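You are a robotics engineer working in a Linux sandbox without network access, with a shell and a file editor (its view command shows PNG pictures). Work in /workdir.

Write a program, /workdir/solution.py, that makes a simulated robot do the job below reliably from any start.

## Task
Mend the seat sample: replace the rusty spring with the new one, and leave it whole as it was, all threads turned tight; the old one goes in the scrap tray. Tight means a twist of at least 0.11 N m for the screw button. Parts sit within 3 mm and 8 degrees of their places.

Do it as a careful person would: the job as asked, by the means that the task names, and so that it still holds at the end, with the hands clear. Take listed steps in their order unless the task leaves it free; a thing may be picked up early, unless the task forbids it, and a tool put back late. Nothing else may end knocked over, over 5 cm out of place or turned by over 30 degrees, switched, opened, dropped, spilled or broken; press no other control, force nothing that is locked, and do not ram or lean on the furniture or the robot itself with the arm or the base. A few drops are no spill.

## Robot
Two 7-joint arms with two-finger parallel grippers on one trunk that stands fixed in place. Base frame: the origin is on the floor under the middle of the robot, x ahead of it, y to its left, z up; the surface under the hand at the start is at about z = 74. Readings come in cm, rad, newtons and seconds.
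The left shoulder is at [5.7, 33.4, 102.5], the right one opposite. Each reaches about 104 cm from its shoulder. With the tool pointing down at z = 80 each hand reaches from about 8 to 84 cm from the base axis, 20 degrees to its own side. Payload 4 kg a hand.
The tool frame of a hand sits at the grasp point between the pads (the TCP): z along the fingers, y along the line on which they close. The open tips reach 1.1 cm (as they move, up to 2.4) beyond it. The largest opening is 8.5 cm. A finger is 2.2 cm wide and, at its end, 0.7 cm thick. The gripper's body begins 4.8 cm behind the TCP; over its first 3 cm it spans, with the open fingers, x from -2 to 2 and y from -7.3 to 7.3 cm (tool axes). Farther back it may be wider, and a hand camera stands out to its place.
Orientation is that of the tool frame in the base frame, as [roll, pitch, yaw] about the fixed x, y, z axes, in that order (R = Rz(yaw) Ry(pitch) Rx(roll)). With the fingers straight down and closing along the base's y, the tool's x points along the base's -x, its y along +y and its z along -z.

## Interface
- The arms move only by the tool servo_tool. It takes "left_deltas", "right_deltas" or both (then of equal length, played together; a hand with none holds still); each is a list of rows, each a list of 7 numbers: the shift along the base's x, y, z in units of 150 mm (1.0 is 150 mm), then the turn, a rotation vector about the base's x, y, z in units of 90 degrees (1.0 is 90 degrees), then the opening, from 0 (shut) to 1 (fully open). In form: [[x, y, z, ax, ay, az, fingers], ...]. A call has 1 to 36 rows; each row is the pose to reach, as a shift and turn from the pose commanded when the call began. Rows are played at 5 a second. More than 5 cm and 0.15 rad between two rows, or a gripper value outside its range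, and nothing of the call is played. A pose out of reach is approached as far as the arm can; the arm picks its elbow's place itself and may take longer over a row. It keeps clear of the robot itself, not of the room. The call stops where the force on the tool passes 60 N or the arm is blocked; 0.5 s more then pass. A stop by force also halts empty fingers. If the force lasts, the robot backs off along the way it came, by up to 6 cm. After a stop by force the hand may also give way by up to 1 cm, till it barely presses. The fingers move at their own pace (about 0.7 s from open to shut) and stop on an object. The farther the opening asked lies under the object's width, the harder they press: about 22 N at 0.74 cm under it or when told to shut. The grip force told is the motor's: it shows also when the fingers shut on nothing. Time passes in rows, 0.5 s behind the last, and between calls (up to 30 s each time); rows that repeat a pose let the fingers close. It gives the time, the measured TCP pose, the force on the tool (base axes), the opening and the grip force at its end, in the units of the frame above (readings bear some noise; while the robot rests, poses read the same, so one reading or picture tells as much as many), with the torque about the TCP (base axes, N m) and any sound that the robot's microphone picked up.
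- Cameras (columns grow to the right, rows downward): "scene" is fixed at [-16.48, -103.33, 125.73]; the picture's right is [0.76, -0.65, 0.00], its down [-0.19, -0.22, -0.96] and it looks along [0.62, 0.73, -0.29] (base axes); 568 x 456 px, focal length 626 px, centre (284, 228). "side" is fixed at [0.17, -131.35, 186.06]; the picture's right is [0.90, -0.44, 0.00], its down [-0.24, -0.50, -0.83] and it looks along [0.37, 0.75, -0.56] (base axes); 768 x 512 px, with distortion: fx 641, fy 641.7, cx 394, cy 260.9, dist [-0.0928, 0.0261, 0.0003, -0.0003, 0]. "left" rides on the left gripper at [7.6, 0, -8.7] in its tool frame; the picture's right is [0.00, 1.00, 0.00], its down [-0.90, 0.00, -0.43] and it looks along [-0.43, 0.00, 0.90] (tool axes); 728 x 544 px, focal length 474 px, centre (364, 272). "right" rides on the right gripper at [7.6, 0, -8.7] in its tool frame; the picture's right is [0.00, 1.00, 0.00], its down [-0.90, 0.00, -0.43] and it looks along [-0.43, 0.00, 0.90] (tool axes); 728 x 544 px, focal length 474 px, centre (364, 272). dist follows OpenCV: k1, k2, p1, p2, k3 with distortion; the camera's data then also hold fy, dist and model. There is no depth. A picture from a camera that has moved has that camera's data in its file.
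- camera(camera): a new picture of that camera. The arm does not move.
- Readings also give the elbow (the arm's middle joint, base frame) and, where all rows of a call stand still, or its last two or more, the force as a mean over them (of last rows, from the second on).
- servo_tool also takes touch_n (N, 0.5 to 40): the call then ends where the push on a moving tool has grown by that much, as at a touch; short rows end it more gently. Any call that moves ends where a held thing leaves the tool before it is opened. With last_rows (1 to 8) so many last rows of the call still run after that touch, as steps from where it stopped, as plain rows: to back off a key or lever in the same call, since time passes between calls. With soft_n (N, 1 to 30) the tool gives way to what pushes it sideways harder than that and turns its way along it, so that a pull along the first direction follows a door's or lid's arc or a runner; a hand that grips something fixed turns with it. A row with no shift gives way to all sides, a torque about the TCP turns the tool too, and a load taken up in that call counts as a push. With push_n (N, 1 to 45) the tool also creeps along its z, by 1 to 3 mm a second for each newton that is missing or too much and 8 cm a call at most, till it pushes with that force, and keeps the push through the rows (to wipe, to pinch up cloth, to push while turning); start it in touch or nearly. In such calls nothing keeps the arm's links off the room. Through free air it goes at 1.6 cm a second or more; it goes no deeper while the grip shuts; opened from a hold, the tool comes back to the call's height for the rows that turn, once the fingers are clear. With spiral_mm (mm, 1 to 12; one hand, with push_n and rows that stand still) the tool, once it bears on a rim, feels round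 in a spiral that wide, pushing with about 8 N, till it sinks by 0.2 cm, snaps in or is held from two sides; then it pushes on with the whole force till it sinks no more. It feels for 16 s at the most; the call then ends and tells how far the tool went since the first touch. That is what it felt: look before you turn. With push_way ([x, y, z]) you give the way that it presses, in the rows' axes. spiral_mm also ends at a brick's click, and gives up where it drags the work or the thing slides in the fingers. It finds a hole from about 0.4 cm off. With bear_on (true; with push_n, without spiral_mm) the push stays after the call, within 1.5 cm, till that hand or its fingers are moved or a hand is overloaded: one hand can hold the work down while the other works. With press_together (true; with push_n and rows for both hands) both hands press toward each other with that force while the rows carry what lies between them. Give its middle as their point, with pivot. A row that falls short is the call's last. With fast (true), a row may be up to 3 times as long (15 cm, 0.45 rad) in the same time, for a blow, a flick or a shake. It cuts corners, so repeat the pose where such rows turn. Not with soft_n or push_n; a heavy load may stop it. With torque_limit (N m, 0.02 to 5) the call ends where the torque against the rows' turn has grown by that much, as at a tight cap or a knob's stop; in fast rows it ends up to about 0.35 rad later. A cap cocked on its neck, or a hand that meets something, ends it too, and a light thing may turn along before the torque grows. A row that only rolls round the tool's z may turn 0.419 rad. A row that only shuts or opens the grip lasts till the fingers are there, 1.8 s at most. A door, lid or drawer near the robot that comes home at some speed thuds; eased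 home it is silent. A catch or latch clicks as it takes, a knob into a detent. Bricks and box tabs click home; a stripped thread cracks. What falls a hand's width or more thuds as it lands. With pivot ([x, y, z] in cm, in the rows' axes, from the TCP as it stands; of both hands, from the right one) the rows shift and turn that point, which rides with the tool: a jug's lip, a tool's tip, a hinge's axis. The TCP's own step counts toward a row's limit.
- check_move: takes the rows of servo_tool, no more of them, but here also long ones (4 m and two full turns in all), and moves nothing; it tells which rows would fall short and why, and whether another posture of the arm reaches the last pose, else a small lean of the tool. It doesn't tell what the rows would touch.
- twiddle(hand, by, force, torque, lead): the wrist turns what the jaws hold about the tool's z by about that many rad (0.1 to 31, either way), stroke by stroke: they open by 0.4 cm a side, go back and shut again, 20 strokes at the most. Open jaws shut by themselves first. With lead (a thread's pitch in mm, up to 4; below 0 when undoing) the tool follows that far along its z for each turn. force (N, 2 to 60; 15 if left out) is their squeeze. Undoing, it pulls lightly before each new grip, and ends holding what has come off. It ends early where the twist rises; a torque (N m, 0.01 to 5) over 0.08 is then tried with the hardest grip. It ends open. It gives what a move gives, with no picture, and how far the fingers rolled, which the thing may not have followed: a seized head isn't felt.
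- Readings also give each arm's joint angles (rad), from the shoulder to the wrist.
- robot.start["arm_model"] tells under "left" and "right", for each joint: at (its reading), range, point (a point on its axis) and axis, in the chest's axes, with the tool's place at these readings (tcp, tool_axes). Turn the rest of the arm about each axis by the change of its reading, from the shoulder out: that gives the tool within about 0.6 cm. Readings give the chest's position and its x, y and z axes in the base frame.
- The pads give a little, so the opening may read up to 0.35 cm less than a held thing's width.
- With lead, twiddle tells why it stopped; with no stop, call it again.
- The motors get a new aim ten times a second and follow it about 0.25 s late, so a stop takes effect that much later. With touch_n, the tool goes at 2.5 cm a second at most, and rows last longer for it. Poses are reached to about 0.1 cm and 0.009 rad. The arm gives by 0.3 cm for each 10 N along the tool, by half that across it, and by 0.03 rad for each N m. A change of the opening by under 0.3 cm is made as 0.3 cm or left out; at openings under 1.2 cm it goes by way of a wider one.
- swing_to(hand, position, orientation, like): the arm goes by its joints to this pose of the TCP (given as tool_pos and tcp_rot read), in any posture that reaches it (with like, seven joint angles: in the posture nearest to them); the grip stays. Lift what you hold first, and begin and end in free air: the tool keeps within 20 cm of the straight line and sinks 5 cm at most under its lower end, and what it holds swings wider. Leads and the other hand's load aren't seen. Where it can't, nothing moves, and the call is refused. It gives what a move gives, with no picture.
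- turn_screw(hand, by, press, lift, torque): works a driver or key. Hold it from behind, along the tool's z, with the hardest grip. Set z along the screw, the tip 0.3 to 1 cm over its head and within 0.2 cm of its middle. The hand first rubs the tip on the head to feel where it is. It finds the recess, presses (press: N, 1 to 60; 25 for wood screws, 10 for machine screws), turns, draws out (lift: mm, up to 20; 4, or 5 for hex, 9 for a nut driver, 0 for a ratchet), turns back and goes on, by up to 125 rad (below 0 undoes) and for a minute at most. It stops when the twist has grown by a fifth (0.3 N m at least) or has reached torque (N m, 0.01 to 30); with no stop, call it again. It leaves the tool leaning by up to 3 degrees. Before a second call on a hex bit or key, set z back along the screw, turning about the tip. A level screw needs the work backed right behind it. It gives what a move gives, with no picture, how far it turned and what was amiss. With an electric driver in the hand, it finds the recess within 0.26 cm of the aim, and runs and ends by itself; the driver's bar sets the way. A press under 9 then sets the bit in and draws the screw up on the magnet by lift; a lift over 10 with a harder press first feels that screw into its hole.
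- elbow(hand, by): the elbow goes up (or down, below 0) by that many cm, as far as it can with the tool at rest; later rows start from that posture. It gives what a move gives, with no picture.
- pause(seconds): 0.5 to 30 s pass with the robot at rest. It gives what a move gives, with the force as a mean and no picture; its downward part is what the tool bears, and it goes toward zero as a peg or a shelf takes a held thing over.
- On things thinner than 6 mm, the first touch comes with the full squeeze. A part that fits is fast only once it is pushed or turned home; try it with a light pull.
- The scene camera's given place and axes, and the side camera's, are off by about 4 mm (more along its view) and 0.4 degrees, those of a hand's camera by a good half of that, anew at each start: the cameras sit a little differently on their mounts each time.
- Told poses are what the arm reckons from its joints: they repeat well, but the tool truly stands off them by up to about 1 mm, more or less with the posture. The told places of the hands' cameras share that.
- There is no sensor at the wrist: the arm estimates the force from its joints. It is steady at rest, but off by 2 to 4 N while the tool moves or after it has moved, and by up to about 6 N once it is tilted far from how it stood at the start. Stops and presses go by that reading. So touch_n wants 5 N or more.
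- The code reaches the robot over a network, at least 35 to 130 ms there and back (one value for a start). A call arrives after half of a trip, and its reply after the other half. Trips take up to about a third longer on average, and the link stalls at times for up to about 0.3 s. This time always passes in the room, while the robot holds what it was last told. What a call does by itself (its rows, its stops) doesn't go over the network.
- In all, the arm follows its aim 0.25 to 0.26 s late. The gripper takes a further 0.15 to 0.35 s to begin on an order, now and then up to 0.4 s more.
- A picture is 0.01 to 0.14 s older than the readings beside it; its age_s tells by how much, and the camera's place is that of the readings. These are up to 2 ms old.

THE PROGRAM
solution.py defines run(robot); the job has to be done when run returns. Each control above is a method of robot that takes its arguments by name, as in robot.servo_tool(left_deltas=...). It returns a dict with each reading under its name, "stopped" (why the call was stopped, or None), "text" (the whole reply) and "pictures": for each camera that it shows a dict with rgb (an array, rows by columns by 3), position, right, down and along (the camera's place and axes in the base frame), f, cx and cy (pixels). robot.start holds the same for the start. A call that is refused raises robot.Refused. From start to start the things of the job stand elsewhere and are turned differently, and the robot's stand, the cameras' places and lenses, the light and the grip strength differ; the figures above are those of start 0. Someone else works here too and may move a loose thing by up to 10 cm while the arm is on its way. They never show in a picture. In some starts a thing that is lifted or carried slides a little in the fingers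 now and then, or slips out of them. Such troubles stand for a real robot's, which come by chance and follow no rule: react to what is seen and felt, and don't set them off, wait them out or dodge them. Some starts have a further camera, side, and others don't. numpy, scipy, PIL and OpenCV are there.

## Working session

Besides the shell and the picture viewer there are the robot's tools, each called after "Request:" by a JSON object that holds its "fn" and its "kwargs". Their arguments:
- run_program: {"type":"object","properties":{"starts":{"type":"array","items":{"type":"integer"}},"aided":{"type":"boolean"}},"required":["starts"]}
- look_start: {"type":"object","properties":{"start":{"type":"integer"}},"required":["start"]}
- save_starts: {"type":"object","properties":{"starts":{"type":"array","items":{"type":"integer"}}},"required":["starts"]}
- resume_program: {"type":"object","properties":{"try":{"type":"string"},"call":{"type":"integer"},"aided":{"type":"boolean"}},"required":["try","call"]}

Start 0 reads:
time: 0.0
left_tool_pos: [40.21, 22.3, 114.78]
left_tcp_rot: [3.141, 0.0, -3.138]
left_force: [0.0, 0.0, 0.0]
left_torque: [0.0, 0.0, 0.0]
left_gripper_width: 8.53
left_gripper_force: 0.0
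left_joint angles: [-0.656, 0.337, -1.361, 1.393, 0.33, 1.67, 2.48]
left_elbow: [15.9, 41.98, 142.41]
right_tool_pos: [44.54, -11.41, 112.33]
right_tcp_rot: [3.142, 0.0, -3.14]
right_force: [0.0, 0.0, 0.0]
right_torque: [0.0, 0.0, 0.0]
right_gripper_width: 8.53
right_gripper_force: 0.0
right_joint angles: [0.227, 0.339, -0.429, 1.23, 0.138, 1.599, 2.513]
right_elbow: [19.51, -30.51, 142.3]
chest position: [-0.01, -0.01, 102.48]
chest axes: [[1.0, 0.0004, 0.0], [-0.0004, 1.0, 0.0], [0.0, 0.0, 1.0]]
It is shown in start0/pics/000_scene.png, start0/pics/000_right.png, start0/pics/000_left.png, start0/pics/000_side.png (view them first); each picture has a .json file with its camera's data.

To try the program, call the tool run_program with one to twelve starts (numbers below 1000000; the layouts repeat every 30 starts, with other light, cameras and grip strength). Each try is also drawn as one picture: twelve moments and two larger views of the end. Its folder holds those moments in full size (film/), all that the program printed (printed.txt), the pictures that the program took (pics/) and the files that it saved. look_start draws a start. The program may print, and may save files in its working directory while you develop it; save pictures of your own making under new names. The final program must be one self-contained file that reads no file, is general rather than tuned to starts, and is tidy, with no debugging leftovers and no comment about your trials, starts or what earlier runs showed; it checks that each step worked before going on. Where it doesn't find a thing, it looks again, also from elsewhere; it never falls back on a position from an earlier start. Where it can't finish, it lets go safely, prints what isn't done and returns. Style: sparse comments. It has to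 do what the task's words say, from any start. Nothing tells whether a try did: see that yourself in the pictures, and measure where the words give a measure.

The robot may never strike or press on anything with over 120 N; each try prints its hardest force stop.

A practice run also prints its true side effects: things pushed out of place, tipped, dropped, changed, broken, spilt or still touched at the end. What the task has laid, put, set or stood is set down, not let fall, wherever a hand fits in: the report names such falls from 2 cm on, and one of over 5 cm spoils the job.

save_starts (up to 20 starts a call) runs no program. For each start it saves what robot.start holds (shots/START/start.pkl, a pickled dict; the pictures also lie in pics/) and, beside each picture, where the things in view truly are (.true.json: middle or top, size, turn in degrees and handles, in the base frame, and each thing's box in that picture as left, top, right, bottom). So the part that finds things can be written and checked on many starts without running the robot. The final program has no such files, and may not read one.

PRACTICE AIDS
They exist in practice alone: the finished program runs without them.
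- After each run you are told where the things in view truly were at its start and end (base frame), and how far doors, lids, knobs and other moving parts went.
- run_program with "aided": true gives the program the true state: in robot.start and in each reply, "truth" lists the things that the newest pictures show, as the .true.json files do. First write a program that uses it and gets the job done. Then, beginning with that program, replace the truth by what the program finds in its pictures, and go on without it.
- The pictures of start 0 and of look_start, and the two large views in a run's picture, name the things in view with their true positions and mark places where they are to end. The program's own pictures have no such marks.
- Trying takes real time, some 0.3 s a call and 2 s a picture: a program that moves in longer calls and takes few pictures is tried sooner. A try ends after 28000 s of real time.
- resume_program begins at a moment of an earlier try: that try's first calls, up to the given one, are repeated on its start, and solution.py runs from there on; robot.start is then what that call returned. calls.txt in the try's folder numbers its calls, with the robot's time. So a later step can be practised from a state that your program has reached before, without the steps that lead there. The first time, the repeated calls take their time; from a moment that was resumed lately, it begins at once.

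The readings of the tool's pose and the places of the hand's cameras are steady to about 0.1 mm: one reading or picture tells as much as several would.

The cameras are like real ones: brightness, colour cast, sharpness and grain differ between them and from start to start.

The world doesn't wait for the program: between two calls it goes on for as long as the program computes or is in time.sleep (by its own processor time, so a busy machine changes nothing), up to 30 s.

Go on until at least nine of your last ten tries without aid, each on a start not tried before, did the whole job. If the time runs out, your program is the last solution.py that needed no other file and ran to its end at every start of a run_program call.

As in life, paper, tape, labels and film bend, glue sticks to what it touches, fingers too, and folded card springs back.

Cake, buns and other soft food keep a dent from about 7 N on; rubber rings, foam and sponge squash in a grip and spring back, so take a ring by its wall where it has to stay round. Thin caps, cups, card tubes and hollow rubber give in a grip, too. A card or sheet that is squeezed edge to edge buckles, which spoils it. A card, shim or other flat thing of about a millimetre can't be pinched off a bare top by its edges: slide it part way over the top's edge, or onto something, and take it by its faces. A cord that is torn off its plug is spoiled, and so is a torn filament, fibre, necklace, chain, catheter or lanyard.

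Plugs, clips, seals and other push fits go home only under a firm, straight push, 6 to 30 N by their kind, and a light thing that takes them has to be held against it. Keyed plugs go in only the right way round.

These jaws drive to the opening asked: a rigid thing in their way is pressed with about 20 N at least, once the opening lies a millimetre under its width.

```bash
cd /workdir; ls -laR . | head -50; for f in start0/pics/*.json; do echo $f; cat $f; echo; done; nproc; free -g; python3 -V; pip list 2>/dev/null
```

```text
.:
total 16
drwxr-xr-x  4 agent agent 4096 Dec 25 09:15 .
drwxr-xr-x 22 root  root  4096 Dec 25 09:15 ..
drwxr-xr-x  2 agent agent 4096 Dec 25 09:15 pics
drwxr-xr-x  3 agent agent 4096 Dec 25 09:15 start0

./pics:
total 8
drwxr-xr-x 2 agent agent 4096 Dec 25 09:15 .
drwxr-xr-x 4 agent agent 4096 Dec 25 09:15 ..

./start0:
total 12
drwxr-xr-x 3 agent agent 4096 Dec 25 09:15 .
drwxr-xr-x 4 agent agent 4096 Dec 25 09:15 ..
drwxr-xr-x 2 agent agent 4096 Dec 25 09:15 pics

./start0/pics:
total 1984
drwxr-xr-x 2 agent agent   4096 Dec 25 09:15 .
drwxr-xr-x 3 agent agent   4096 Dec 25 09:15 ..
-rw-r--r-- 1 agent agent    194 Jan  1  1970 000_left.json
-rw-r--r-- 1 agent agent 535836 Jan  1  1970 000_left.png
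-rw-r--r-- 1 agent agent    192 Jan  1  1970 000_right.json
-rw-r--r-- 1 agent agent 593379 Jan  1  1970 000_right.png
-rw-r--r-- 1 agent agent    198 Jan  1  1970 000_scene.json
-rw-r--r-- 1 agent agent 371793 Jan  1  1970 000_scene.png
-rw-r--r-- 1 agent agent    276 Jan  1  1970 000_side.json
-rw-r--r-- 1 agent agent 501023 Jan  1  1970 000_side.png
start0/pics/000_left.json
{"position": [32.71, 22.33, 123.45], "right": [-0.0028, 1.0, -0.0003], "down": [0.9026, 0.0027, 0.4305], "along": [0.4305, 0.0009, -0.9026], "f": 474.0, "cx": 364.0, "cy": 272.0, "age_s": 0.029}
start0/pics/000_right.json
{"position": [36.98, -11.43, 120.87], "right": [-0.001, 1.0, 0.0006], "down": [0.9022, 0.0006, 0.4314], "along": [0.4314, 0.001, -0.9022], "f": 474.0, "cx": 364.0, "cy": 272.0, "age_s": 0.047}
start0/pics/000_scene.json
{"position": [-16.48, -103.33, 125.73], "right": [0.763, -0.6464, 0.0], "down": [-0.1859, -0.2194, -0.9578], "along": [0.6191, 0.7307, -0.2876], "f": 626.4, "cx": 284.0, "cy": 228.0, "age_s": 0.078}
start0/pics/000_side.json
{"position": [0.17, -131.35, 186.06], "right": [0.8982, -0.4396, 0.0], "down": [-0.2449, -0.5004, -0.8304], "along": [0.3651, 0.7459, -0.5571], "f": 641.0, "cx": 394.0, "cy": 260.9, "fy": 641.7, "dist": [-0.0928, 0.0261, 0.0003, -0.0003, 0], "model": "radial", "age_s": 0.067}
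2
               total        used        free      shared  buff/cache   available
Mem:               3           0           3           0           0           3
Swap:              0           0           0
Python 3.13.15
```

View /workdir/start0/pics/000_scene.png

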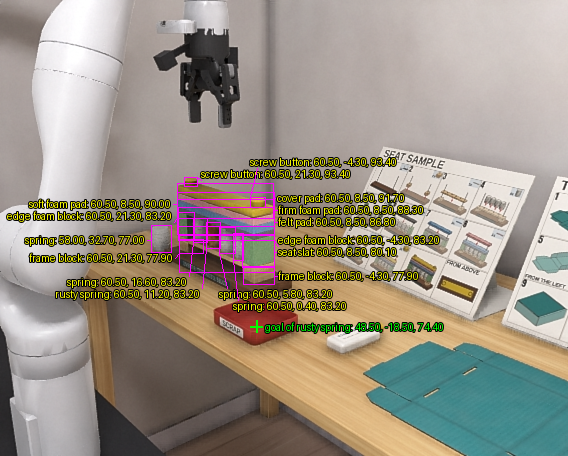

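View /workdir/start0/pics/000_right.png

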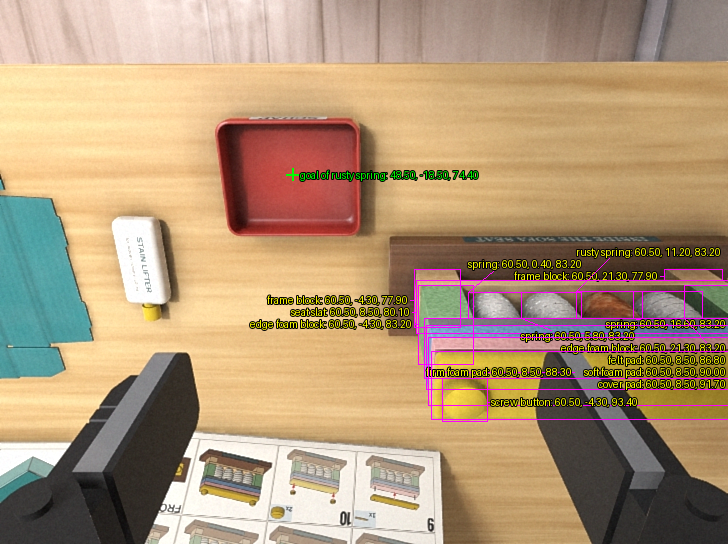

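View /workdir/start0/pics/000_left.png

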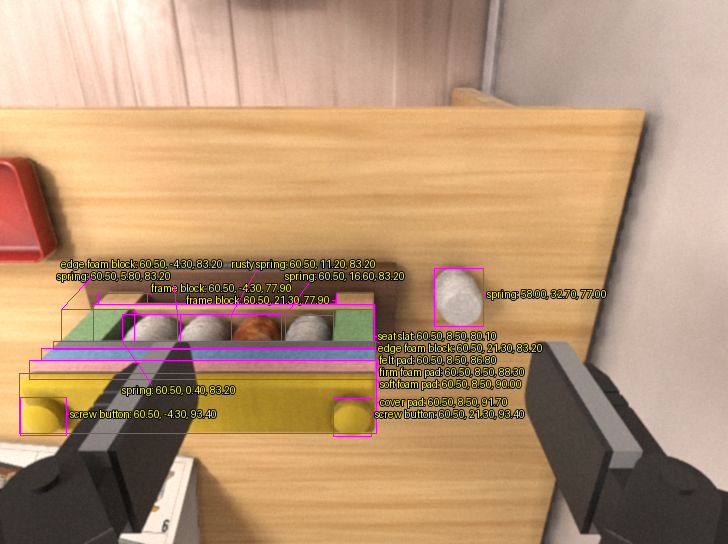

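View /workdir/start0/pics/000_side.png

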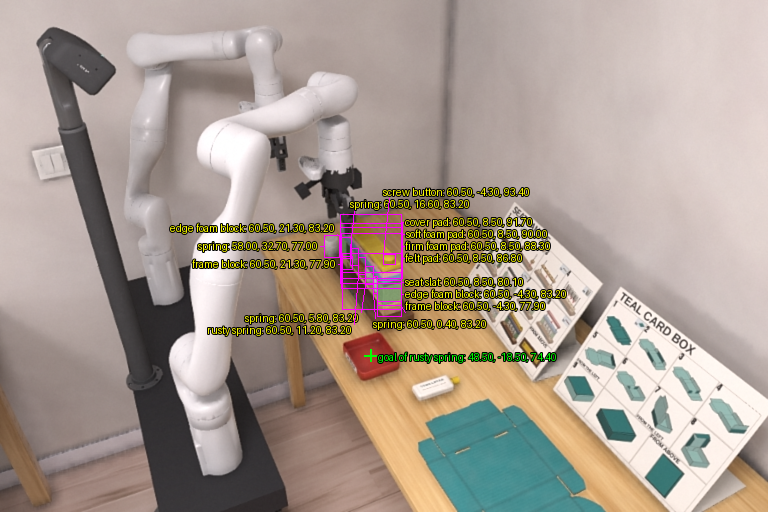

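Request:
{"fn": "save_starts", "kwargs": {"starts": [0,1,2,3,4,5,6,7,8,9,10,11,12,13,14,15,16,17,18,19]}}

```text
shots/0: start.pkl, pics/000_scene.true.json, pics/000_right.true.json, pics/000_left.true.json, pics/000_side.true.json
shots/1: start.pkl, pics/000_scene.true.json, pics/000_right.true.json, pics/000_left.true.json, pics/000_side.true.json
shots/2: start.pkl, pics/000_scene.true.json, pics/000_right.true.json, pics/000_left.true.json, pics/000_side.true.json
shots/3: start.pkl, pics/000_scene.true.json, pics/000_right.true.json, pics/000_left.true.json, pics/000_side.true.json
shots/4: start.pkl, pics/000_scene.true.json, pics/000_right.true.json, pics/000_left.true.json, pics/000_side.true.json
shots/5: start.pkl, pics/000_scene.true.json, pics/000_right.true.json, pics/000_left.true.json, pics/000_side.true.json
shots/6: start.pkl, pics/000_scene.true.json, pics/000_right.true.json, pics/000_left.true.json, pics/000_side.true.json
shots/7: start.pkl, pics/000_scene.true.json, pics/000_right.true.json, pics/000_left.true.json, pics/000_side.true.json
shots/8: start.pkl, pics/000_scene.true.json, pics/000_right.true.json, pics/000_left.true.json, pics/000_side.true.json
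shots/9: start.pkl, pics/000_scene.true.json, pics/000_right.true.json, pics/000_left.true.json, pics/000_side.true.json
shots/10: start.pkl, pics/000_scene.true.json, pics/000_right.true.json, pics/000_left.true.json, pics/000_side.true.json
shots/11: start.pkl, pics/000_scene.true.json, pics/000_right.true.json, pics/000_left.true.json, pics/000_side.true.json
shots/12: start.pkl, pics/000_scene.true.json, pics/000_right.true.json, pics/000_left.true.json, pics/000_side.true.json
shots/13: start.pkl, pics/000_scene.true.json, pics/000_right.true.json, pics/000_left.true.json, pics/000_side.true.json
shots/14: start.pkl, pics/000_scene.true.json, pics/000_right.true.json, pics/000_left.true.json, pics/000_side.true.json
shots/15: start.pkl, pics/000_scene.true.json, pics/000_right.true.json, pics/000_left.true.json, pics/000_side.true.json
shots/16: start.pkl, pics/000_scene.true.json, pics/000_right.true.json, pics/000_left.true.json, pics/000_side.true.json
shots/17: start.pkl, pics/000_scene.true.json, pics/000_right.true.json, pics/000_left.true.json, pics/000_side.true.json
shots/18: start.pkl, pics/000_scene.true.json, pics/000_right.true.json, pics/000_left.true.json, pics/000_side.true.json
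shots/19: start.pkl, pics/000_scene.true.json, pics/000_right.true.json, pics/000_left.true.json, pics/000_side.true.json
```

Request:
{"fn": "look_start", "kwargs": {"start": 1}}

```text
time: 0.0
left_tool_pos: [41.85, 19.04, 108.34]
left_tcp_rot: [3.142, 0.0, -3.14]
left_force: [0.0, 0.0, 0.0]
left_torque: [0.0, 0.0, 0.0]
left_gripper_width: 8.53
left_gripper_force: 0.1
left_joint angles: [0.007, 0.206, -0.452, 1.529, 0.091, 1.428, 2.677]
left_elbow: [14.3, 33.5, 143.7]
right_tool_pos: [44.43, -11.62, 108.57]
right_tcp_rot: [3.142, 0.003, -3.14]
right_force: [0.0, 0.0, 0.0]
right_torque: [0.0, 0.0, 0.0]
right_gripper_width: 8.53
right_gripper_force: 0.1
right_joint angles: [0.126, 0.358, -0.567, 1.351, 0.19, 1.485, 2.464]
right_elbow: [20.4, -31.8, 141.98]
chest position: [0.0, 0.0, 102.49]
chest axes: [[1.0, 0.0004, 0.0], [-0.0004, 1.0, 0.0], [0.0, 0.0, 1.0]]
pictures: runs/002_start1/pics/000_scene.png, runs/002_start1/pics/000_right.png, runs/002_start1/pics/000_left.png, runs/002_start1/pics/000_side.png
```

```bash
cd /workdir; cat shots/0/pics/000_left.true.json; echo; python3 -c "
import pickle
d=pickle.load(open('shots/0/start.pkl','rb'))
for k,v in d.items():
    if k!='pictures': print(k,repr(v))
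for k,v in d['pictures'].items(): print(k,{a:(b if a!='rgb' else b.shape) for a,b in v.items()})
"; python3 -c "import numpy,scipy,cv2,PIL;print(numpy.__version__,scipy.__version__,cv2.__version__,PIL.__version__)"; python3 -c "import matplotlib"; which gcc
```

```text
{"time_s": 0.0, "things": [{"name": "frame block", "centre": [60.5, 21.3, 77.9], "size": [4.0, 5.5, 2.6], "yaw": -90.0, "tilt": 0, "foot_top_z": [76.6, 79.2], "box": [336, 293, 373, 304]}, {"name": "frame block", "centre": [60.5, -4.3, 77.9], "size": [4.0, 5.5, 2.6], "yaw": -90.0, "tilt": 0, "foot_top_z": [76.6, 79.2], "box": [98, 293, 147, 304]}, {"name": "seat slat", "centre": [60.5, 8.5, 80.1], "size": [29.6, 5.5, 1.9], "yaw": -90.0, "tilt": 0, "foot_top_z": [79.2, 81.1], "box": [93, 304, 374, 341]}, {"name": "spring", "centre": [60.5, 16.6, 83.2], "size": [5.0, 5.0, 6.0], "yaw": -90.0, "tilt": 0, "foot_top_z": [80.2, 86.1], "box": [285, 315, 333, 341]}, {"name": "spring", "centre": [58.0, 32.7, 77.0], "size": [5.0, 5.0, 6.0], "yaw": 35.0, "tilt": 0, "foot_top_z": [74.0, 80.0], "box": [434, 268, 483, 326]}, {"name": "spring", "centre": [60.5, 5.8, 83.2], "size": [5.0, 5.0, 6.0], "yaw": -90.0, "tilt": 0, "foot_top_z": [80.2, 86.1], "box": [177, 314, 231, 341]}, {"name": "spring", "centre": [60.5, 0.4, 83.2], "size": [5.0, 5.0, 6.0], "yaw": -90.0, "tilt": 0, "foot_top_z": [80.2, 86.1], "box": [122, 314, 180, 341]}, {"name": "edge foam block", "centre": [60.5, 21.3, 83.2], "size": [3.8, 5.5, 6.0], "yaw": -90.0, "tilt": 0, "foot_top_z": [80.2, 86.2], "box": [333, 309, 374, 341]}, {"name": "edge foam block", "centre": [60.5, -4.3, 83.2], "size": [3.8, 5.5, 6.0], "yaw": -90.0, "tilt": 0, "foot_top_z": [80.2, 86.2], "box": [61, 309, 134, 341]}, {"name": "felt pad", "centre": [60.5, 8.5, 86.8], "size": [29.6,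 5.5, 1.2], "yaw": -90.0, "tilt": 0, "foot_top_z": [86.2, 87.4], "box": [53, 341, 375, 349]}, {"name": "firm foam pad", "centre": [60.5, 8.5, 88.3], "size": [29.6, 5.5, 1.8], "yaw": -90.0, "tilt": 0, "foot_top_z": [87.4, 89.2], "box": [41, 348, 375, 360]}, {"name": "soft foam pad", "centre": [60.5, 8.5, 90.0], "size": [29.6, 5.5, 1.6], "yaw": -90.0, "tilt": 0, "foot_top_z": [89.2, 90.8], "box": [29, 360, 376, 379]}, {"name": "cover pad", "centre": [60.5, 8.5, 91.7], "size": [29.6, 5.5, 1.8], "yaw": -90.0, "tilt": 0, "foot_top_z": [90.8, 92.6], "box": [19, 373, 376, 433]}, {"name": "screw button", "centre": [60.5, 21.3, 93.4], "size": [3.1, 3.1, 1.8], "yaw": -90.0, "tilt": 0, "foot_top_z": [92.6, 94.3], "box": [333, 398, 371, 436]}, {"name": "screw button", "centre": [60.5, -4.3, 93.4], "size": [3.1, 3.1, 1.8], "yaw": -90.0, "tilt": 0, "foot_top_z": [92.6, 94.3], "box": [20, 397, 66, 435]}, {"name": "rusty spring", "centre": [60.5, 11.2, 83.2], "size": [5.0, 5.0, 6.0], "yaw": -90.0, "tilt": 0, "foot_top_z": [80.2, 86.1], "box": [231, 314, 281, 341]}]}
stopped None
text 'time: 0.0\nleft_tool_pos: [40.21, 22.3, 114.78]\nleft_tcp_rot: [3.141, 0.0, -3.138]\nleft_force: [0.0, 0.0, 0.0]\nleft_torque: [0.0, 0.0, 0.0]\nleft_gripper_width: 8.53\nleft_gripper_force: 0.0\nleft_joint angles: [-0.656, 0.337, -1.361, 1.393, 0.33, 1.67, 2.48]\nleft_elbow: [15.9, 41.98, 142.41]\nright_tool_pos: [44.54, -11.41, 112.33]\nright_tcp_rot: [3.142, 0.0, -3.14]\nright_force: [0.0, 0.0, 0.0]\nright_torque: [0.0, 0.0, 0.0]\nright_gripper_width: 8.53\nright_gripper_force: 0.0\nright_joint angles: [0.227, 0.339, -0.429, 1.23, 0.138, 1.599, 2.513]\nright_elbow: [19.51, -30.51, 142.3]\nchest position: [-0.01, -0.01, 102.48]\nchest axes: [[1.0, 0.0004, 0.0], [-0.0004, 1.0, 0.0], [0.0, 0.0, 1.0]]'
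time 0.0
left_tool_pos [40.21, 22.3, 114.78]
left_tcp_rot [3.141, 0.0, -3.138]
left_force [0.0, 0.0, 0.0]
left_torque [0.0, 0.0, 0.0]
left_gripper_width 8.53
left_gripper_force 0.0
left_joint angles [-0.656, 0.337, -1.361, 1.393, 0.33, 1.67, 2.48]
left_elbow [15.9, 41.98, 142.41]
right_tool_pos [44.54, -11.41, 112.33]
right_tcp_rot [3.142, 0.0, -3.14]
right_force [0.0, 0.0, 0.0]
right_torque [0.0, 0.0, 0.0]
right_gripper_width 8.53
right_gripper_force 0.0
right_joint angles [0.227, 0.339, -0.429, 1.23, 0.138, 1.599, 2.513]
right_elbow [19.51, -30.51, 142.3]
chest position [-0.01, -0.01, 102.48]
chest axes [[1.0, 0.0004, 0.0], [-0.0004, 1.0, 0.0], [0.0, 0.0, 1.0]]
arm_model {'left': {'at': [-0.65659, 0.33685, -1.36223, 1.39312, 0.33057, 1.67028, 2.47959], 'range': [[-3.05433, 3.05433], [-2.19911, 2.19911], [-3.05433, 3.05433], [0.03491, 2.53073], [-3.05433, 3.05433], [-2.04204, 2.04204], [-3.05433, 3.05433]], 'point': [[6.0, 33.0, -12.84], [5.67, 33.43, 0.0], [10.79, 38.18, 19.86], [15.91, 41.96, 39.92], [31.92, 28.79, 42.19], [40.24, 22.32, 43.25], [40.22, 22.3, 26.5]], 'axis': [[0.0, 0.0, -1.0], [-0.6105, 0.7921, 0.0], [0.2618, 0.2018, 0.9438], [0.6049, 0.7277, -0.3234], [0.7865, -0.6096, 0.0994], [0.6127, 0.7903, -0.0005], [-0.0003, -0.0004, -1.0]], 'slides': [False, False, False, False, False, False, False], 'tcp': [40.22, 22.29, 12.3], 'tool_axes': [[-1.0, -0.0026, 0.0003], [-0.0026, 1.0, -0.0004], [-0.0003, -0.0004, -1.0]]}, 'right': {'at': [0.22654, 0.33859, -0.429, 1.23116, 0.13858, 1.59925, 2.51275], 'range': [[-3.05433, 3.05433], [-2.19911, 2.19911], [-3.05433, 3.05433], [0.03491, 2.53073], [-3.05433, 3.05433], [-2.04204, 2.04204], [-3.05433, 3.05433]], 'point': [[6.0, -33.0, -12.84], [6.12, -33.52, 0.0], [13.07, -32.58, 19.84], [19.51, -30.5, 39.78], [35.97, -17.72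, 40.48], [44.52, -11.47, 40.79], [44.52, -11.45, 24.04]], 'axis': [[0.0, 0.0, 1.0], [-0.2245, 0.9745, 0.0], [-0.3237, -0.0746, -0.9432], [-0.5865, 0.7981, 0.1381], [-0.8079, -0.5886, -0.0294], [-0.5889, 0.8082, 0.0], [-0.0008, -0.0006, 1.0]], 'slides': [False, False, False, False, False, False, False], 'tcp': [44.54, -11.44, 9.84], 'tool_axes': [[-1.0, -0.0008, -0.0008], [-0.0008, 1.0, 0.0006], [0.0008, 0.0006, -1.0]]}}
scene {'position': array([ -16.48, -103.33,  125.73]), 'right': array([ 0.763 , -0.6464,  0.    ]), 'down': array([-0.1859, -0.2194, -0.9578]), 'along': array([ 0.6191,  0.7307, -0.2876]), 'f': 626.4, 'cx': 284.0, 'cy': 228.0, 'age_s': 0.078, 'rgb': (456, 568, 3)}
right {'position': array([ 36.98, -11.43, 120.87]), 'right': array([-1.e-03,  1.e+00,  6.e-04]), 'down': array([9.022e-01, 6.000e-04, 4.314e-01]), 'along': array([ 0.4314,  0.001 , -0.9022]), 'f': 474.0, 'cx': 364.0, 'cy': 272.0, 'age_s': 0.047, 'rgb': (544, 728, 3)}
left {'position': array([ 32.71,  22.33, 123.45]), 'right': array([-2.8e-03,  1.0e+00, -3.0e-04]), 'down': array([0.9026, 0.0027, 0.4305]), 'along': array([ 4.305e-01,  9.000e-04, -9.026e-01]), 'f': 474.0, 'cx': 364.0, 'cy': 272.0, 'age_s': 0.029, 'rgb': (544, 728, 3)}
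side {'position': array([ 1.7000e-01, -1.3135e+02,  1.8606e+02]), 'right': array([ 0.8982, -0.4396,  0.    ]), 'down': array([-0.2449, -0.5004, -0.8304]), 'along': array([ 0.3651,  0.7459, -0.5571]), 'f': 641.0, 'cx': 394.0, 'cy': 260.9, 'fy': 641.7, 'dist': array([-0.0928,  0.0261,  0.0003, -0.0003,  0.    ]), 'model': 'radial', 'age_s': 0.067, 'rgb': (512, 768, 3)}
2.3.5 1.16.1 4.12.0 12.3.0Traceback (most recent call last):
  File "<string>", line 1, in <module>
    import matplotlib
ModuleNotFoundError: No module named 'matplotlib'
which: no gcc in (/usr/local/sbin:/usr/local/bin:/usr/sbin:/usr/bin:/sbin:/bin)
```

Request:
{"fn": "save_starts", "kwargs": {"starts": [20,21,22,23,24,25,26,27,28,29]}}

```text
shots/20: start.pkl, pics/000_scene.true.json, pics/000_right.true.json, pics/000_left.true.json, pics/000_side.true.json
shots/21: start.pkl, pics/000_scene.true.json, pics/000_right.true.json, pics/000_left.true.json, pics/000_side.true.json
shots/22: start.pkl, pics/000_scene.true.json, pics/000_right.true.json, pics/000_left.true.json, pics/000_side.true.json
shots/23: start.pkl, pics/000_scene.true.json, pics/000_right.true.json, pics/000_left.true.json, pics/000_side.true.json
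shots/24: start.pkl, pics/000_scene.true.json, pics/000_right.true.json, pics/000_left.true.json, pics/000_side.true.json
shots/25: start.pkl, pics/000_scene.true.json, pics/000_right.true.json, pics/000_left.true.json, pics/000_side.true.json
shots/26: start.pkl, pics/000_scene.true.json, pics/000_right.true.json, pics/000_left.true.json, pics/000_side.true.json
shots/27: start.pkl, pics/000_scene.true.json, pics/000_right.true.json, pics/000_left.true.json, pics/000_side.true.json
shots/28: start.pkl, pics/000_scene.true.json, pics/000_right.true.json, pics/000_left.true.json, pics/000_side.true.json
shots/29: start.pkl, pics/000_scene.true.json, pics/000_right.true.json, pics/000_left.true.json, pics/000_side.true.json
```

```bash
cd /workdir; mkdir -p dev; cat > dev/summ.py <<'E'
import json,glob,pickle
for s in range(30):
    T={}
    for f in glob.glob(f'shots/{s}/pics/*.true.json'):
        for t in json.load(open(f))['things']:
            T[(t['name'],tuple(t['centre']))]=t
    d=pickle.load(open(f'shots/{s}/start.pkl','rb'))
    print('==',s,list(d['pictures']),d['left_tool_pos'],d['right_tool_pos'],d['chest position'],d['pictures']['left']['f'],d['pictures']['left']['rgb'].shape)
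    if s<3:
        for k,t in sorted(T.items()): print('   ',t['name'],t['centre'],t['size'],t['yaw'],t['foot_top_z'],{a:b for a,b in t.items() if a not in('name','centre','size','yaw','foot_top_z','box','tilt')})
    else:
        print('   ',[(t['name'],t['centre'],t['size'],t['yaw']) for k,t in sorted(T.items()) if t['name'] in('cover pad','rusty spring')], 'new',[t['centre'] for k,t in T.items() if t['name']=='spring' and t['centre'][2]<max(u['centre'][2] for u in T.values() if u['name']=='spring')-2], len(T))
E
python3 dev/summ.py
cat > dev/mont.py <<'E'
import sys,cv2,numpy as np
def mont(files,out,cols,scale=1.0):
    ims=[cv2.imread(f) for f in files]
    h=max(i.shape[0] for i in ims);w=max(i.shape[1] for i in ims)
    rows=(len(ims)+cols-1)//cols
    M=np.zeros((rows*h,cols*w,3),np.uint8)
    for k,i in enumerate(ims):
        M[k//cols*h:k//cols*h+i.shape[0],k%cols*w:k%cols*w+i.shape[1]]=i
    cv2.imwrite(out,cv2.resize(M,None,fx=scale,fy=scale,interpolation=cv2.INTER_AREA))
if __name__=='__main__':
    mont(sys.argv[4:],sys.argv[1],int(sys.argv[2]),float(sys.argv[3]))
E
python3 dev/mont.py /tmp/m1.png 4 0.8 $(for s in $(seq 0 15); do echo shots/$s/pics/000_scene.png; done)
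python3 dev/mont.py /tmp/m2.png 4 0.8 $(for s in $(seq 16 29); do echo shots/$s/pics/000_scene.png; done)
```

```text
== 0 ['scene', 'right', 'left', 'side'] [40.21, 22.3, 114.78] [44.54, -11.41, 112.33] [-0.01, -0.01, 102.48] 474.0 (544, 728, 3)
    cover pad [60.5, 8.5, 91.7] [29.6, 5.5, 1.8] -90.0 [90.8, 92.6] {}
    edge foam block [60.5, -4.3, 83.2] [3.8, 5.5, 6.0] -90.0 [80.2, 86.2] {}
    edge foam block [60.5, 21.3, 83.2] [3.8, 5.5, 6.0] -90.0 [80.2, 86.2] {}
    felt pad [60.5, 8.5, 86.8] [29.6, 5.5, 1.2] -90.0 [86.2, 87.4] {}
    firm foam pad [60.5, 8.5, 88.3] [29.6, 5.5, 1.8] -90.0 [87.4, 89.2] {}
    frame block [60.5, -4.3, 77.9] [4.0, 5.5, 2.6] -90.0 [76.6, 79.2] {}
    frame block [60.5, 21.3, 77.9] [4.0, 5.5, 2.6] -90.0 [76.6, 79.2] {}
    rusty spring [60.5, 11.2, 83.2] [5.0, 5.0, 6.0] -90.0 [80.2, 86.1] {}
    screw button [60.5, -4.3, 93.4] [3.1, 3.1, 1.8] -90.0 [92.6, 94.3] {}
    screw button [60.5, 21.3, 93.4] [3.1, 3.1, 1.8] -90.0 [92.6, 94.3] {}
    seat slat [60.5, 8.5, 80.1] [29.6, 5.5, 1.9] -90.0 [79.2, 81.1] {}
    soft foam pad [60.5, 8.5, 90.0] [29.6, 5.5, 1.6] -90.0 [89.2, 90.8] {}
    spring [58.0, 32.7, 77.0] [5.0, 5.0, 6.0] 35.0 [74.0, 80.0] {}
    spring [60.5, 0.4, 83.2] [5.0, 5.0, 6.0] -90.0 [80.2, 86.1] {}
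    spring [60.5, 5.8, 83.2] [5.0, 5.0, 6.0] -90.0 [80.2, 86.1] {}
    spring [60.5, 16.6, 83.2] [5.0, 5.0, 6.0] -90.0 [80.2, 86.1] {}
== 1 ['scene', 'right', 'left', 'side'] [41.85, 19.04, 108.34] [44.43, -11.62, 108.57] [0.0, 0.0, 102.49] 474.0 (544, 728, 3)
    cover pad [60.5, 8.5, 91.7] [29.6, 5.5, 1.8] -90.0 [90.8, 92.6] {}
    edge foam block [60.5, -4.3, 83.2] [3.8, 5.5, 6.0] -90.0 [80.2, 86.2] {}
    edge foam block [60.5, 21.3, 83.2] [3.8, 5.5, 6.0] -90.0 [80.2, 86.2] {}
    felt pad [60.5, 8.5, 86.8] [29.6, 5.5, 1.2] -90.0 [86.2, 87.4] {}
    firm foam pad [60.5, 8.5, 88.3] [29.6, 5.5, 1.8] -90.0 [87.4, 89.2] {}
    frame block [60.5, -4.3, 77.9] [4.0, 5.5, 2.6] -90.0 [76.6, 79.2] {}
    frame block [60.5, 21.3, 77.9] [4.0, 5.5, 2.6] -90.0 [76.6, 79.2] {}
    rusty spring [60.5, 11.2, 83.2] [5.0, 5.0, 6.0] -90.0 [80.2, 86.1] {}
    screw button [60.5, -4.3, 93.4] [3.1, 3.1, 1.8] -90.0 [92.6, 94.3] {}
    screw button [60.5, 21.3, 93.4] [3.1, 3.1, 1.8] -90.0 [92.6, 94.3] {}
    seat slat [60.5, 8.5, 80.1] [29.6, 5.5, 1.9] -90.0 [79.2, 81.1] {}
    soft foam pad [60.5, 8.5, 90.0] [29.6, 5.5, 1.6] -90.0 [89.2, 90.8] {}
    spring [43.2, 28.2, 77.0] [5.0, 5.0, 6.0] -172.0 [74.0, 80.0] {}
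    spring [60.5, 0.4, 83.2] [5.0, 5.0, 6.0] -90.0 [80.2, 86.1] {}
    spring [60.5, 5.8, 83.2] [5.0, 5.0, 6.0] -90.0 [80.2, 86.1] {}
    spring [60.5, 16.6, 83.2] [5.0, 5.0, 6.0] -90.0 [80.2, 86.1] {}
== 2 ['scene', 'right', 'left', 'side'] [37.13, 27.13, 116.31] [44.71, -10.8, 111.28] [-0.01, 0.0, 102.49] 474.0 (544, 728, 3)
    cover pad [55.5, 13.5, 91.7] [29.6, 5.5, 1.8] -90.0 [90.8, 92.6] {}
    edge foam block [55.5, 0.7, 83.2] [3.8, 5.5, 6.0] -90.0 [80.2, 86.2] {}
    edge foam block [55.5, 26.3, 83.2] [3.8, 5.5, 6.0] -90.0 [80.2, 86.2] {}
    felt pad [55.5, 13.5, 86.8] [29.6, 5.5, 1.2] -90.0 [86.2, 87.4] {}
    firm foam pad [55.5, 13.5, 88.3] [29.6, 5.5, 1.8] -90.0 [87.4, 89.2] {}
    frame block [55.5, 0.7, 77.9] [4.0, 5.5, 2.6] -90.0 [76.6, 79.2] {}
    frame block [55.5, 26.3, 77.9] [4.0, 5.5, 2.6] -90.0 [76.6, 79.2] {}
    rusty spring [55.5, 16.2, 83.2] [5.0, 5.0, 6.0] -90.0 [80.2, 86.1] {}
    screw button [55.5, 0.7, 93.4] [3.1, 3.1, 1.8] -90.0 [92.6, 94.3] {}
    screw button [55.5, 26.3, 93.4] [3.1, 3.1, 1.8] -90.0 [92.6, 94.3] {}
    seat slat [55.5, 13.5, 80.1] [29.6, 5.5, 1.9] -90.0 [79.2, 81.1] {}
    soft foam pad [55.5, 13.5, 90.0] [29.6, 5.5, 1.6] -90.0 [89.2, 90.8] {}
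    spring [40.5, 35.1, 77.0] [5.0, 5.0, 6.0] 51.0 [74.0, 80.0] {}
    spring [55.5, 5.4, 83.2] [5.0, 5.0, 6.0] -90.0 [80.2, 86.1] {}
    spring [55.5, 10.8, 83.2] [5.0, 5.0, 6.0] -90.0 [80.2, 86.1] {}
    spring [55.5, 21.6, 83.2] [5.0, 5.0, 6.0] -90.0 [80.2, 86.1] {}
== 3 ['scene', 'right', 'left', 'side'] [40.75, 21.29, 109.69] [45.02, -9.36, 105.68] [0.02, 0.0, 102.46] 474.0 (544, 728, 3)
    [('cover pad', [60.5, 8.5, 91.7], [29.6, 5.5, 1.8], -90.0), ('rusty spring', [60.5, 11.2, 83.2], [5.0, 5.0, 6.0], -90.0)] new [[48.9, 10.2, 77.0]] 16
== 4 ['scene', 'right', 'left', 'side'] [45.08, 30.33, 110.85] [42.89, -16.67, 108.52] [0.0, 0.02, 102.47] 474.0 (544, 728, 3)
    [('cover pad', [60.5, 8.5, 91.7], [29.6, 5.5, 1.8], -90.0), ('rusty spring', [60.5, 11.2, 83.2], [5.0, 5.0, 6.0], -90.0)] new [[53.8, 34.9, 77.0]] 16
== 5 ['scene', 'right', 'left', 'side'] [38.91, 24.62, 113.23] [45.37, -7.53, 107.94] [0.01, 0.0, 102.5] 474.0 (544, 728, 3)
    [('cover pad', [65.5, 18.5, 91.7], [29.6, 5.5, 1.8], -90.0), ('rusty spring', [65.5, 21.2, 83.2], [5.0, 5.0, 6.0], -90.0)] new [[54.4, 43.7, 77.0]] 16
== 6 ['scene', 'right', 'left', 'side'] [34.45, 30.5, 118.35] [37.53, -2.37, 105.68] [0.02, 0.01, 102.47] 474.0 (544, 728, 3)
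    [('cover pad', [65.5, 18.5, 91.7], [29.6, 5.5, 1.8], -90.0), ('rusty spring', [65.5, 21.2, 83.2], [5.0, 5.0, 6.0], -90.0)] new [[76.0, 30.4, 77.0]] 16
== 7 ['scene', 'right', 'left', 'side'] [45.56, 44.48, 113.49] [45.27, -7.97, 112.2] [0.01, 0.01, 102.49] 474.0 (544, 728, 3)
    [('cover pad', [55.5, 18.5, 91.7], [29.6, 5.5, 1.8], -90.0), ('rusty spring', [55.5, 21.2, 83.2], [5.0, 5.0, 6.0], -90.0)] new [[57.6, 46.0, 77.0]] 16
== 8 ['scene', 'right', 'left', 'side'] [42.23, 34.25, 111.23] [37.46, -4.03, 112.32] [0.0, 0.0, 102.49] 474.0 (544, 728, 3)
    [('cover pad', [55.5, 13.5, 91.7], [29.6, 5.5, 1.8], -90.0), ('rusty spring', [55.5, 16.2, 83.2], [5.0, 5.0, 6.0], -90.0)] new [[43.5, 40.0, 77.0]] 16
== 9 ['scene', 'right', 'left', 'side'] [41.1, 20.56, 108.72] [44.27, -12.5, 108.57] [-0.0, 0.01, 102.49] 474.0 (544, 728, 3)
    [('cover pad', [60.5, 8.5, 91.7], [29.6, 5.5, 1.8], -90.0), ('rusty spring', [60.5, 11.2, 83.2], [5.0, 5.0, 6.0], -90.0)] new [[48.1, 7.4, 77.0]] 16
== 10 ['scene', 'right', 'left', 'side'] [41.04, 20.61, 109.61] [42.69, -16.95, 111.92] [-0.01, -0.0, 102.49] 474.0 (544, 728, 3)
    [('cover pad', [65.5, 8.5, 91.7], [29.6, 5.5, 1.8], -90.0), ('rusty spring', [65.5, 11.2, 83.2], [5.0, 5.0, 6.0], -90.0)] new [[57.1, 37.0, 77.0]] 16
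== 11 ['scene', 'right', 'left', 'side'] [42.99, 33.25, 108.34] [44.31, -12.26, 110.31] [-0.0, -0.0, 102.45] 474.0 (544, 728, 3)
    [('cover pad', [60.5, 13.5, 91.7], [29.6, 5.5, 1.8], -90.0), ('rusty spring', [60.5, 16.2, 83.2], [5.0, 5.0, 6.0], -90.0)] new [[43.9, 27.8, 77.0]] 16
== 12 ['scene', 'right', 'left', 'side'] [40.56, 21.76, 110.95] [35.4, -12.7, 116.15] [-0.01, -0.0, 102.48] 474.0 (544, 728, 3)
    [('cover pad', [60.5, 8.5, 91.7], [29.6, 5.5, 1.8], -90.0), ('rusty spring', [60.5, 11.2, 83.2], [5.0, 5.0, 6.0], -90.0)] new [[45.8, 27.3, 77.0]] 16
== 13 ['scene', 'right', 'left', 'side'] [38.13, 25.74, 117.57] [42.92, -16.54, 107.87] [-0.0, 0.0, 102.49] 474.0 (544, 728, 3)
    [('cover pad', [55.5, 8.5, 91.7], [29.6, 5.5, 1.8], -90.0), ('rusty spring', [55.5, 11.2, 83.2], [5.0, 5.0, 6.0], -90.0)] new [[37.6, 14.2, 77.0]] 16
== 14 ['scene', 'right', 'left', 'side'] [39.12, 24.18, 116.78] [35.68, -11.92, 118.51] [-0.02, 0.01, 102.49] 474.0 (544, 728, 3)
    [('cover pad', [60.5, 8.5, 91.7], [29.6, 5.5, 1.8], -90.0), ('rusty spring', [60.5, 11.2, 83.2], [5.0, 5.0, 6.0], -90.0)] new [[49.8, 25.4, 77.0]] 16
== 15 ['scene', 'right', 'left', 'side'] [44.17, 41.44, 110.62] [37.48, -3.25, 109.61] [-0.0, 0.0, 102.49] 474.0 (544, 728, 3)
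    [('cover pad', [60.5, 18.5, 91.7], [29.6, 5.5, 1.8], -90.0), ('rusty spring', [60.5, 21.2, 83.2], [5.0, 5.0, 6.0], -90.0)] new [[53.4, 41.1, 77.0]] 16
== 16 ['scene', 'right', 'left', 'side'] [34.1, 15.91, 116.58] [35.14, -13.47, 116.52] [-0.0, 0.01, 102.49] 474.0 (544, 728, 3)
    [('cover pad', [60.5, 8.5, 91.7], [29.6, 5.5, 1.8], -90.0), ('rusty spring', [60.5, 11.2, 83.2], [5.0, 5.0, 6.0], -90.0)] new [[73.2, 19.0, 77.0]] 16
== 17 ['scene', 'right', 'left', 'side'] [39.88, 22.98, 114.4] [36.89, -7.42, 116.62] [0.0, 0.0, 102.48] 474.0 (544, 728, 3)
    [('cover pad', [60.5, 8.5, 91.7], [29.6, 5.5, 1.8], -90.0), ('rusty spring', [60.5, 11.2, 83.2], [5.0, 5.0, 6.0], -90.0)] new [[50.0, 29.2, 77.0]] 16
== 18 ['scene', 'right', 'left', 'side'] [41.44, 20.01, 114.98] [35.79, -11.36, 117.98] [0.0, -0.01, 102.47] 474.0 (544, 728, 3)
    [('cover pad', [65.5, 8.5, 91.7], [29.6, 5.5, 1.8], -90.0), ('rusty spring', [65.5, 11.2, 83.2], [5.0, 5.0, 6.0], -90.0)] new [[52.1, 17.4, 77.0]] 16
== 19 ['scene', 'right', 'left', 'side'] [40.52, 21.85, 115.92] [35.77, -11.67, 117.88] [0.01, -0.01, 102.47] 474.0 (544, 728, 3)
    [('cover pad', [60.5, 8.5, 91.7], [29.6, 5.5, 1.8], -90.0), ('rusty spring', [60.5, 11.2, 83.2], [5.0, 5.0, 6.0], -90.0)] new [[43.6, 19.3, 77.0]] 16
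== 20 ['scene', 'right', 'left', 'side'] [33.91, 16.43, 117.18] [45.26, -8.26, 112.47] [-0.0, 0.01, 102.48] 474.0 (544, 728, 3)
    [('cover pad', [60.5, 8.5, 91.7], [29.6, 5.5, 1.8], -90.0), ('rusty spring', [60.5, 11.2, 83.2], [5.0, 5.0, 6.0], -90.0)] new [[47.7, 19.4, 77.0]] 16
== 21 ['scene', 'right', 'left', 'side'] [38.28, 25.48, 114.32] [45.06, -9.19, 109.03] [-0.02, -0.01, 102.47] 474.0 (544, 728, 3)
    [('cover pad', [55.5, 8.5, 91.7], [29.6, 5.5, 1.8], -90.0), ('rusty spring', [55.5, 11.2, 83.2], [5.0, 5.0, 6.0], -90.0)] new [[45.2, 27.6, 77.0]] 16
== 22 ['scene', 'right', 'left', 'side'] [40.25, 22.21, 110.15] [37.21, -5.55, 113.64] [-0.02, -0.0, 102.48] 474.0 (544, 728, 3)
    [('cover pad', [60.5, 13.5, 91.7], [29.6, 5.5, 1.8], -90.0), ('rusty spring', [60.5, 16.2, 83.2], [5.0, 5.0, 6.0], -90.0)] new [[47.4, 21.3, 77.0]] 16
== 23 ['scene', 'right', 'left', 'side'] [38.52, 25.19, 112.61] [42.8, -16.83, 108.2] [0.0, 0.0, 102.48] 474.0 (544, 728, 3)
    [('cover pad', [60.5, 8.5, 91.7], [29.6, 5.5, 1.8], -90.0), ('rusty spring', [60.5, 11.2, 83.2], [5.0, 5.0, 6.0], -90.0)] new [[57.8, 35.0, 77.0]] 16
== 24 ['scene', 'right', 'left', 'side'] [41.15, 20.59, 110.05] [44.16, -12.65, 107.98] [-0.01, 0.01, 102.48] 474.0 (544, 728, 3)
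    [('cover pad', [60.5, 8.5, 91.7], [29.6, 5.5, 1.8], -90.0), ('rusty spring', [60.5, 11.2, 83.2], [5.0, 5.0, 6.0], -90.0)] new [[46.8, 14.1, 77.0]] 16
== 25 ['scene', 'right', 'left', 'side'] [41.06, 20.76, 110.79] [35.7, -11.86, 116.89] [0.01, -0.01, 102.49] 474.0 (544, 728, 3)
    [('cover pad', [60.5, 8.5, 91.7], [29.6, 5.5, 1.8], -90.0), ('rusty spring', [60.5, 11.2, 83.2], [5.0, 5.0, 6.0], -90.0)] new [[45.7, 26.0, 77.0]] 16
== 26 ['scene', 'right', 'left', 'side'] [40.96, 20.99, 108.86] [36.54, -8.94, 116.83] [-0.01, 0.0, 102.48] 474.0 (544, 728, 3)
    [('cover pad', [60.5, 8.5, 91.7], [29.6, 5.5, 1.8], -90.0), ('rusty spring', [60.5, 11.2, 83.2], [5.0, 5.0, 6.0], -90.0)] new [[45.5, 11.9, 77.0]] 16
== 27 ['scene', 'right', 'left', 'side'] [45.68, 29.51, 112.48] [45.21, -8.46, 111.76] [-0.0, -0.01, 102.49] 474.0 (544, 728, 3)
    [('cover pad', [55.5, 13.5, 91.7], [29.6, 5.5, 1.8], -90.0), ('rusty spring', [55.5, 16.2, 83.2], [5.0, 5.0, 6.0], -90.0)] new [[54.4, 40.6, 77.0]] 16
== 28 ['scene', 'right', 'left', 'side'] [35.23, 29.55, 115.79] [37.45, -3.89, 114.19] [-0.0, -0.01, 102.48] 474.0 (544, 728, 3)
    [('cover pad', [60.5, 18.5, 91.7], [29.6, 5.5, 1.8], -90.0), ('rusty spring', [60.5, 21.2, 83.2], [5.0, 5.0, 6.0], -90.0)] new [[52.0, 41.1, 77.0]] 16
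== 29 ['scene', 'right', 'left', 'side'] [40.43, 21.87, 109.59] [44.2, -12.7, 112.71] [-0.01, -0.0, 102.48] 474.0 (544, 728, 3)
    [('cover pad', [60.5, 8.5, 91.7], [29.6, 5.5, 1.8], -90.0), ('rusty spring', [60.5, 11.2, 83.2], [5.0, 5.0, 6.0], -90.0)] new [[47.0, 19.6, 77.0]] 16
```

View /tmp/m1.png

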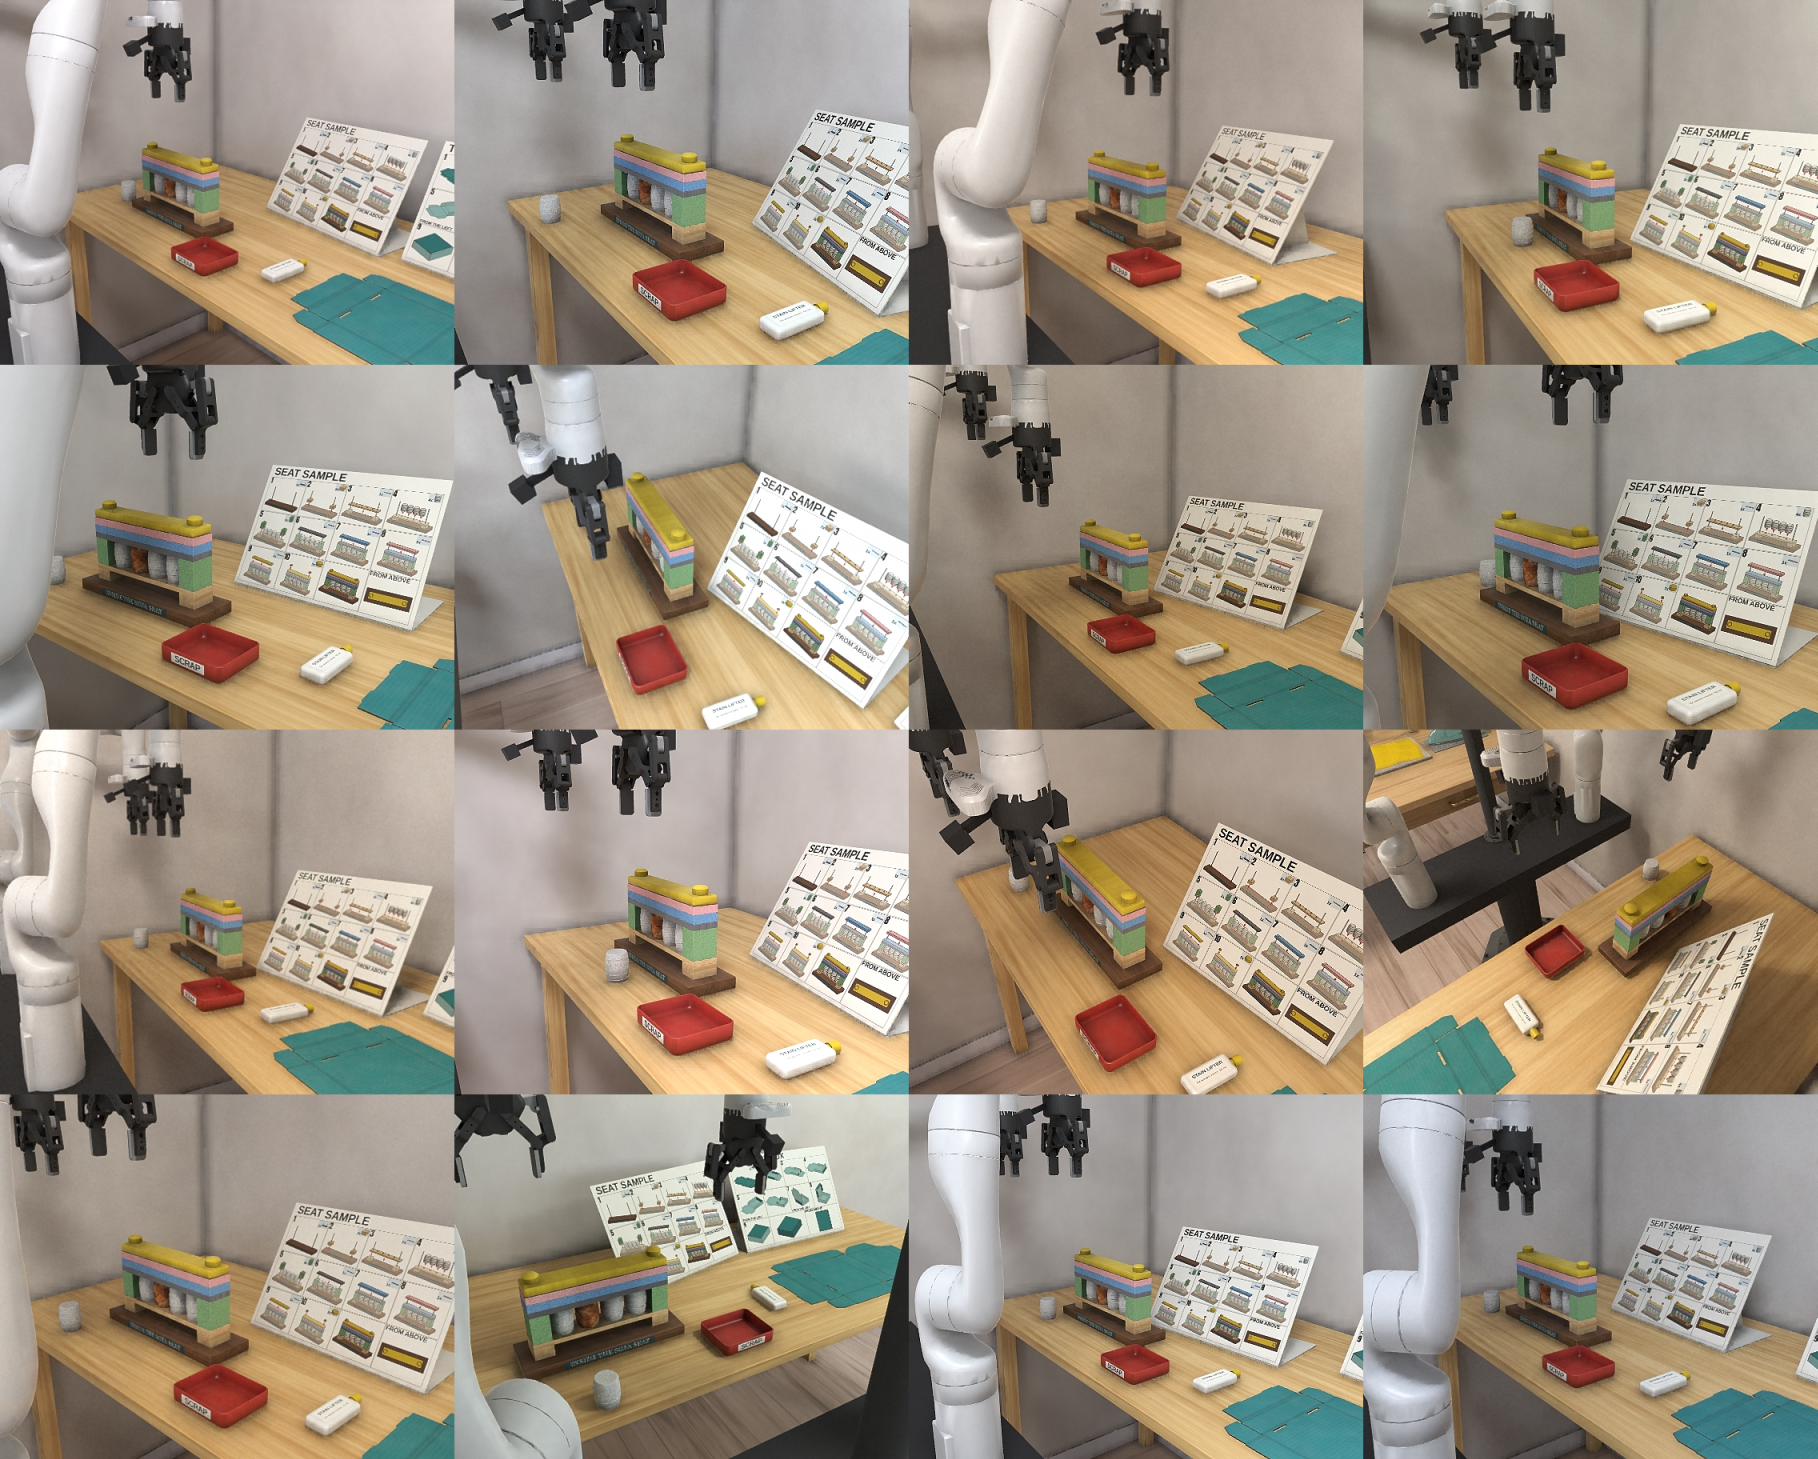

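```bash
cd /workdir; python3 dev/mont.py /tmp/m1.png 5 0.5 $(for s in $(seq 0 29); do echo shots/$s/pics/000_left.png; done)
python3 dev/mont.py /tmp/m2.png 5 0.5 $(for s in $(seq 0 29); do echo shots/$s/pics/000_right.png; done)
```

```text
(no output)
```

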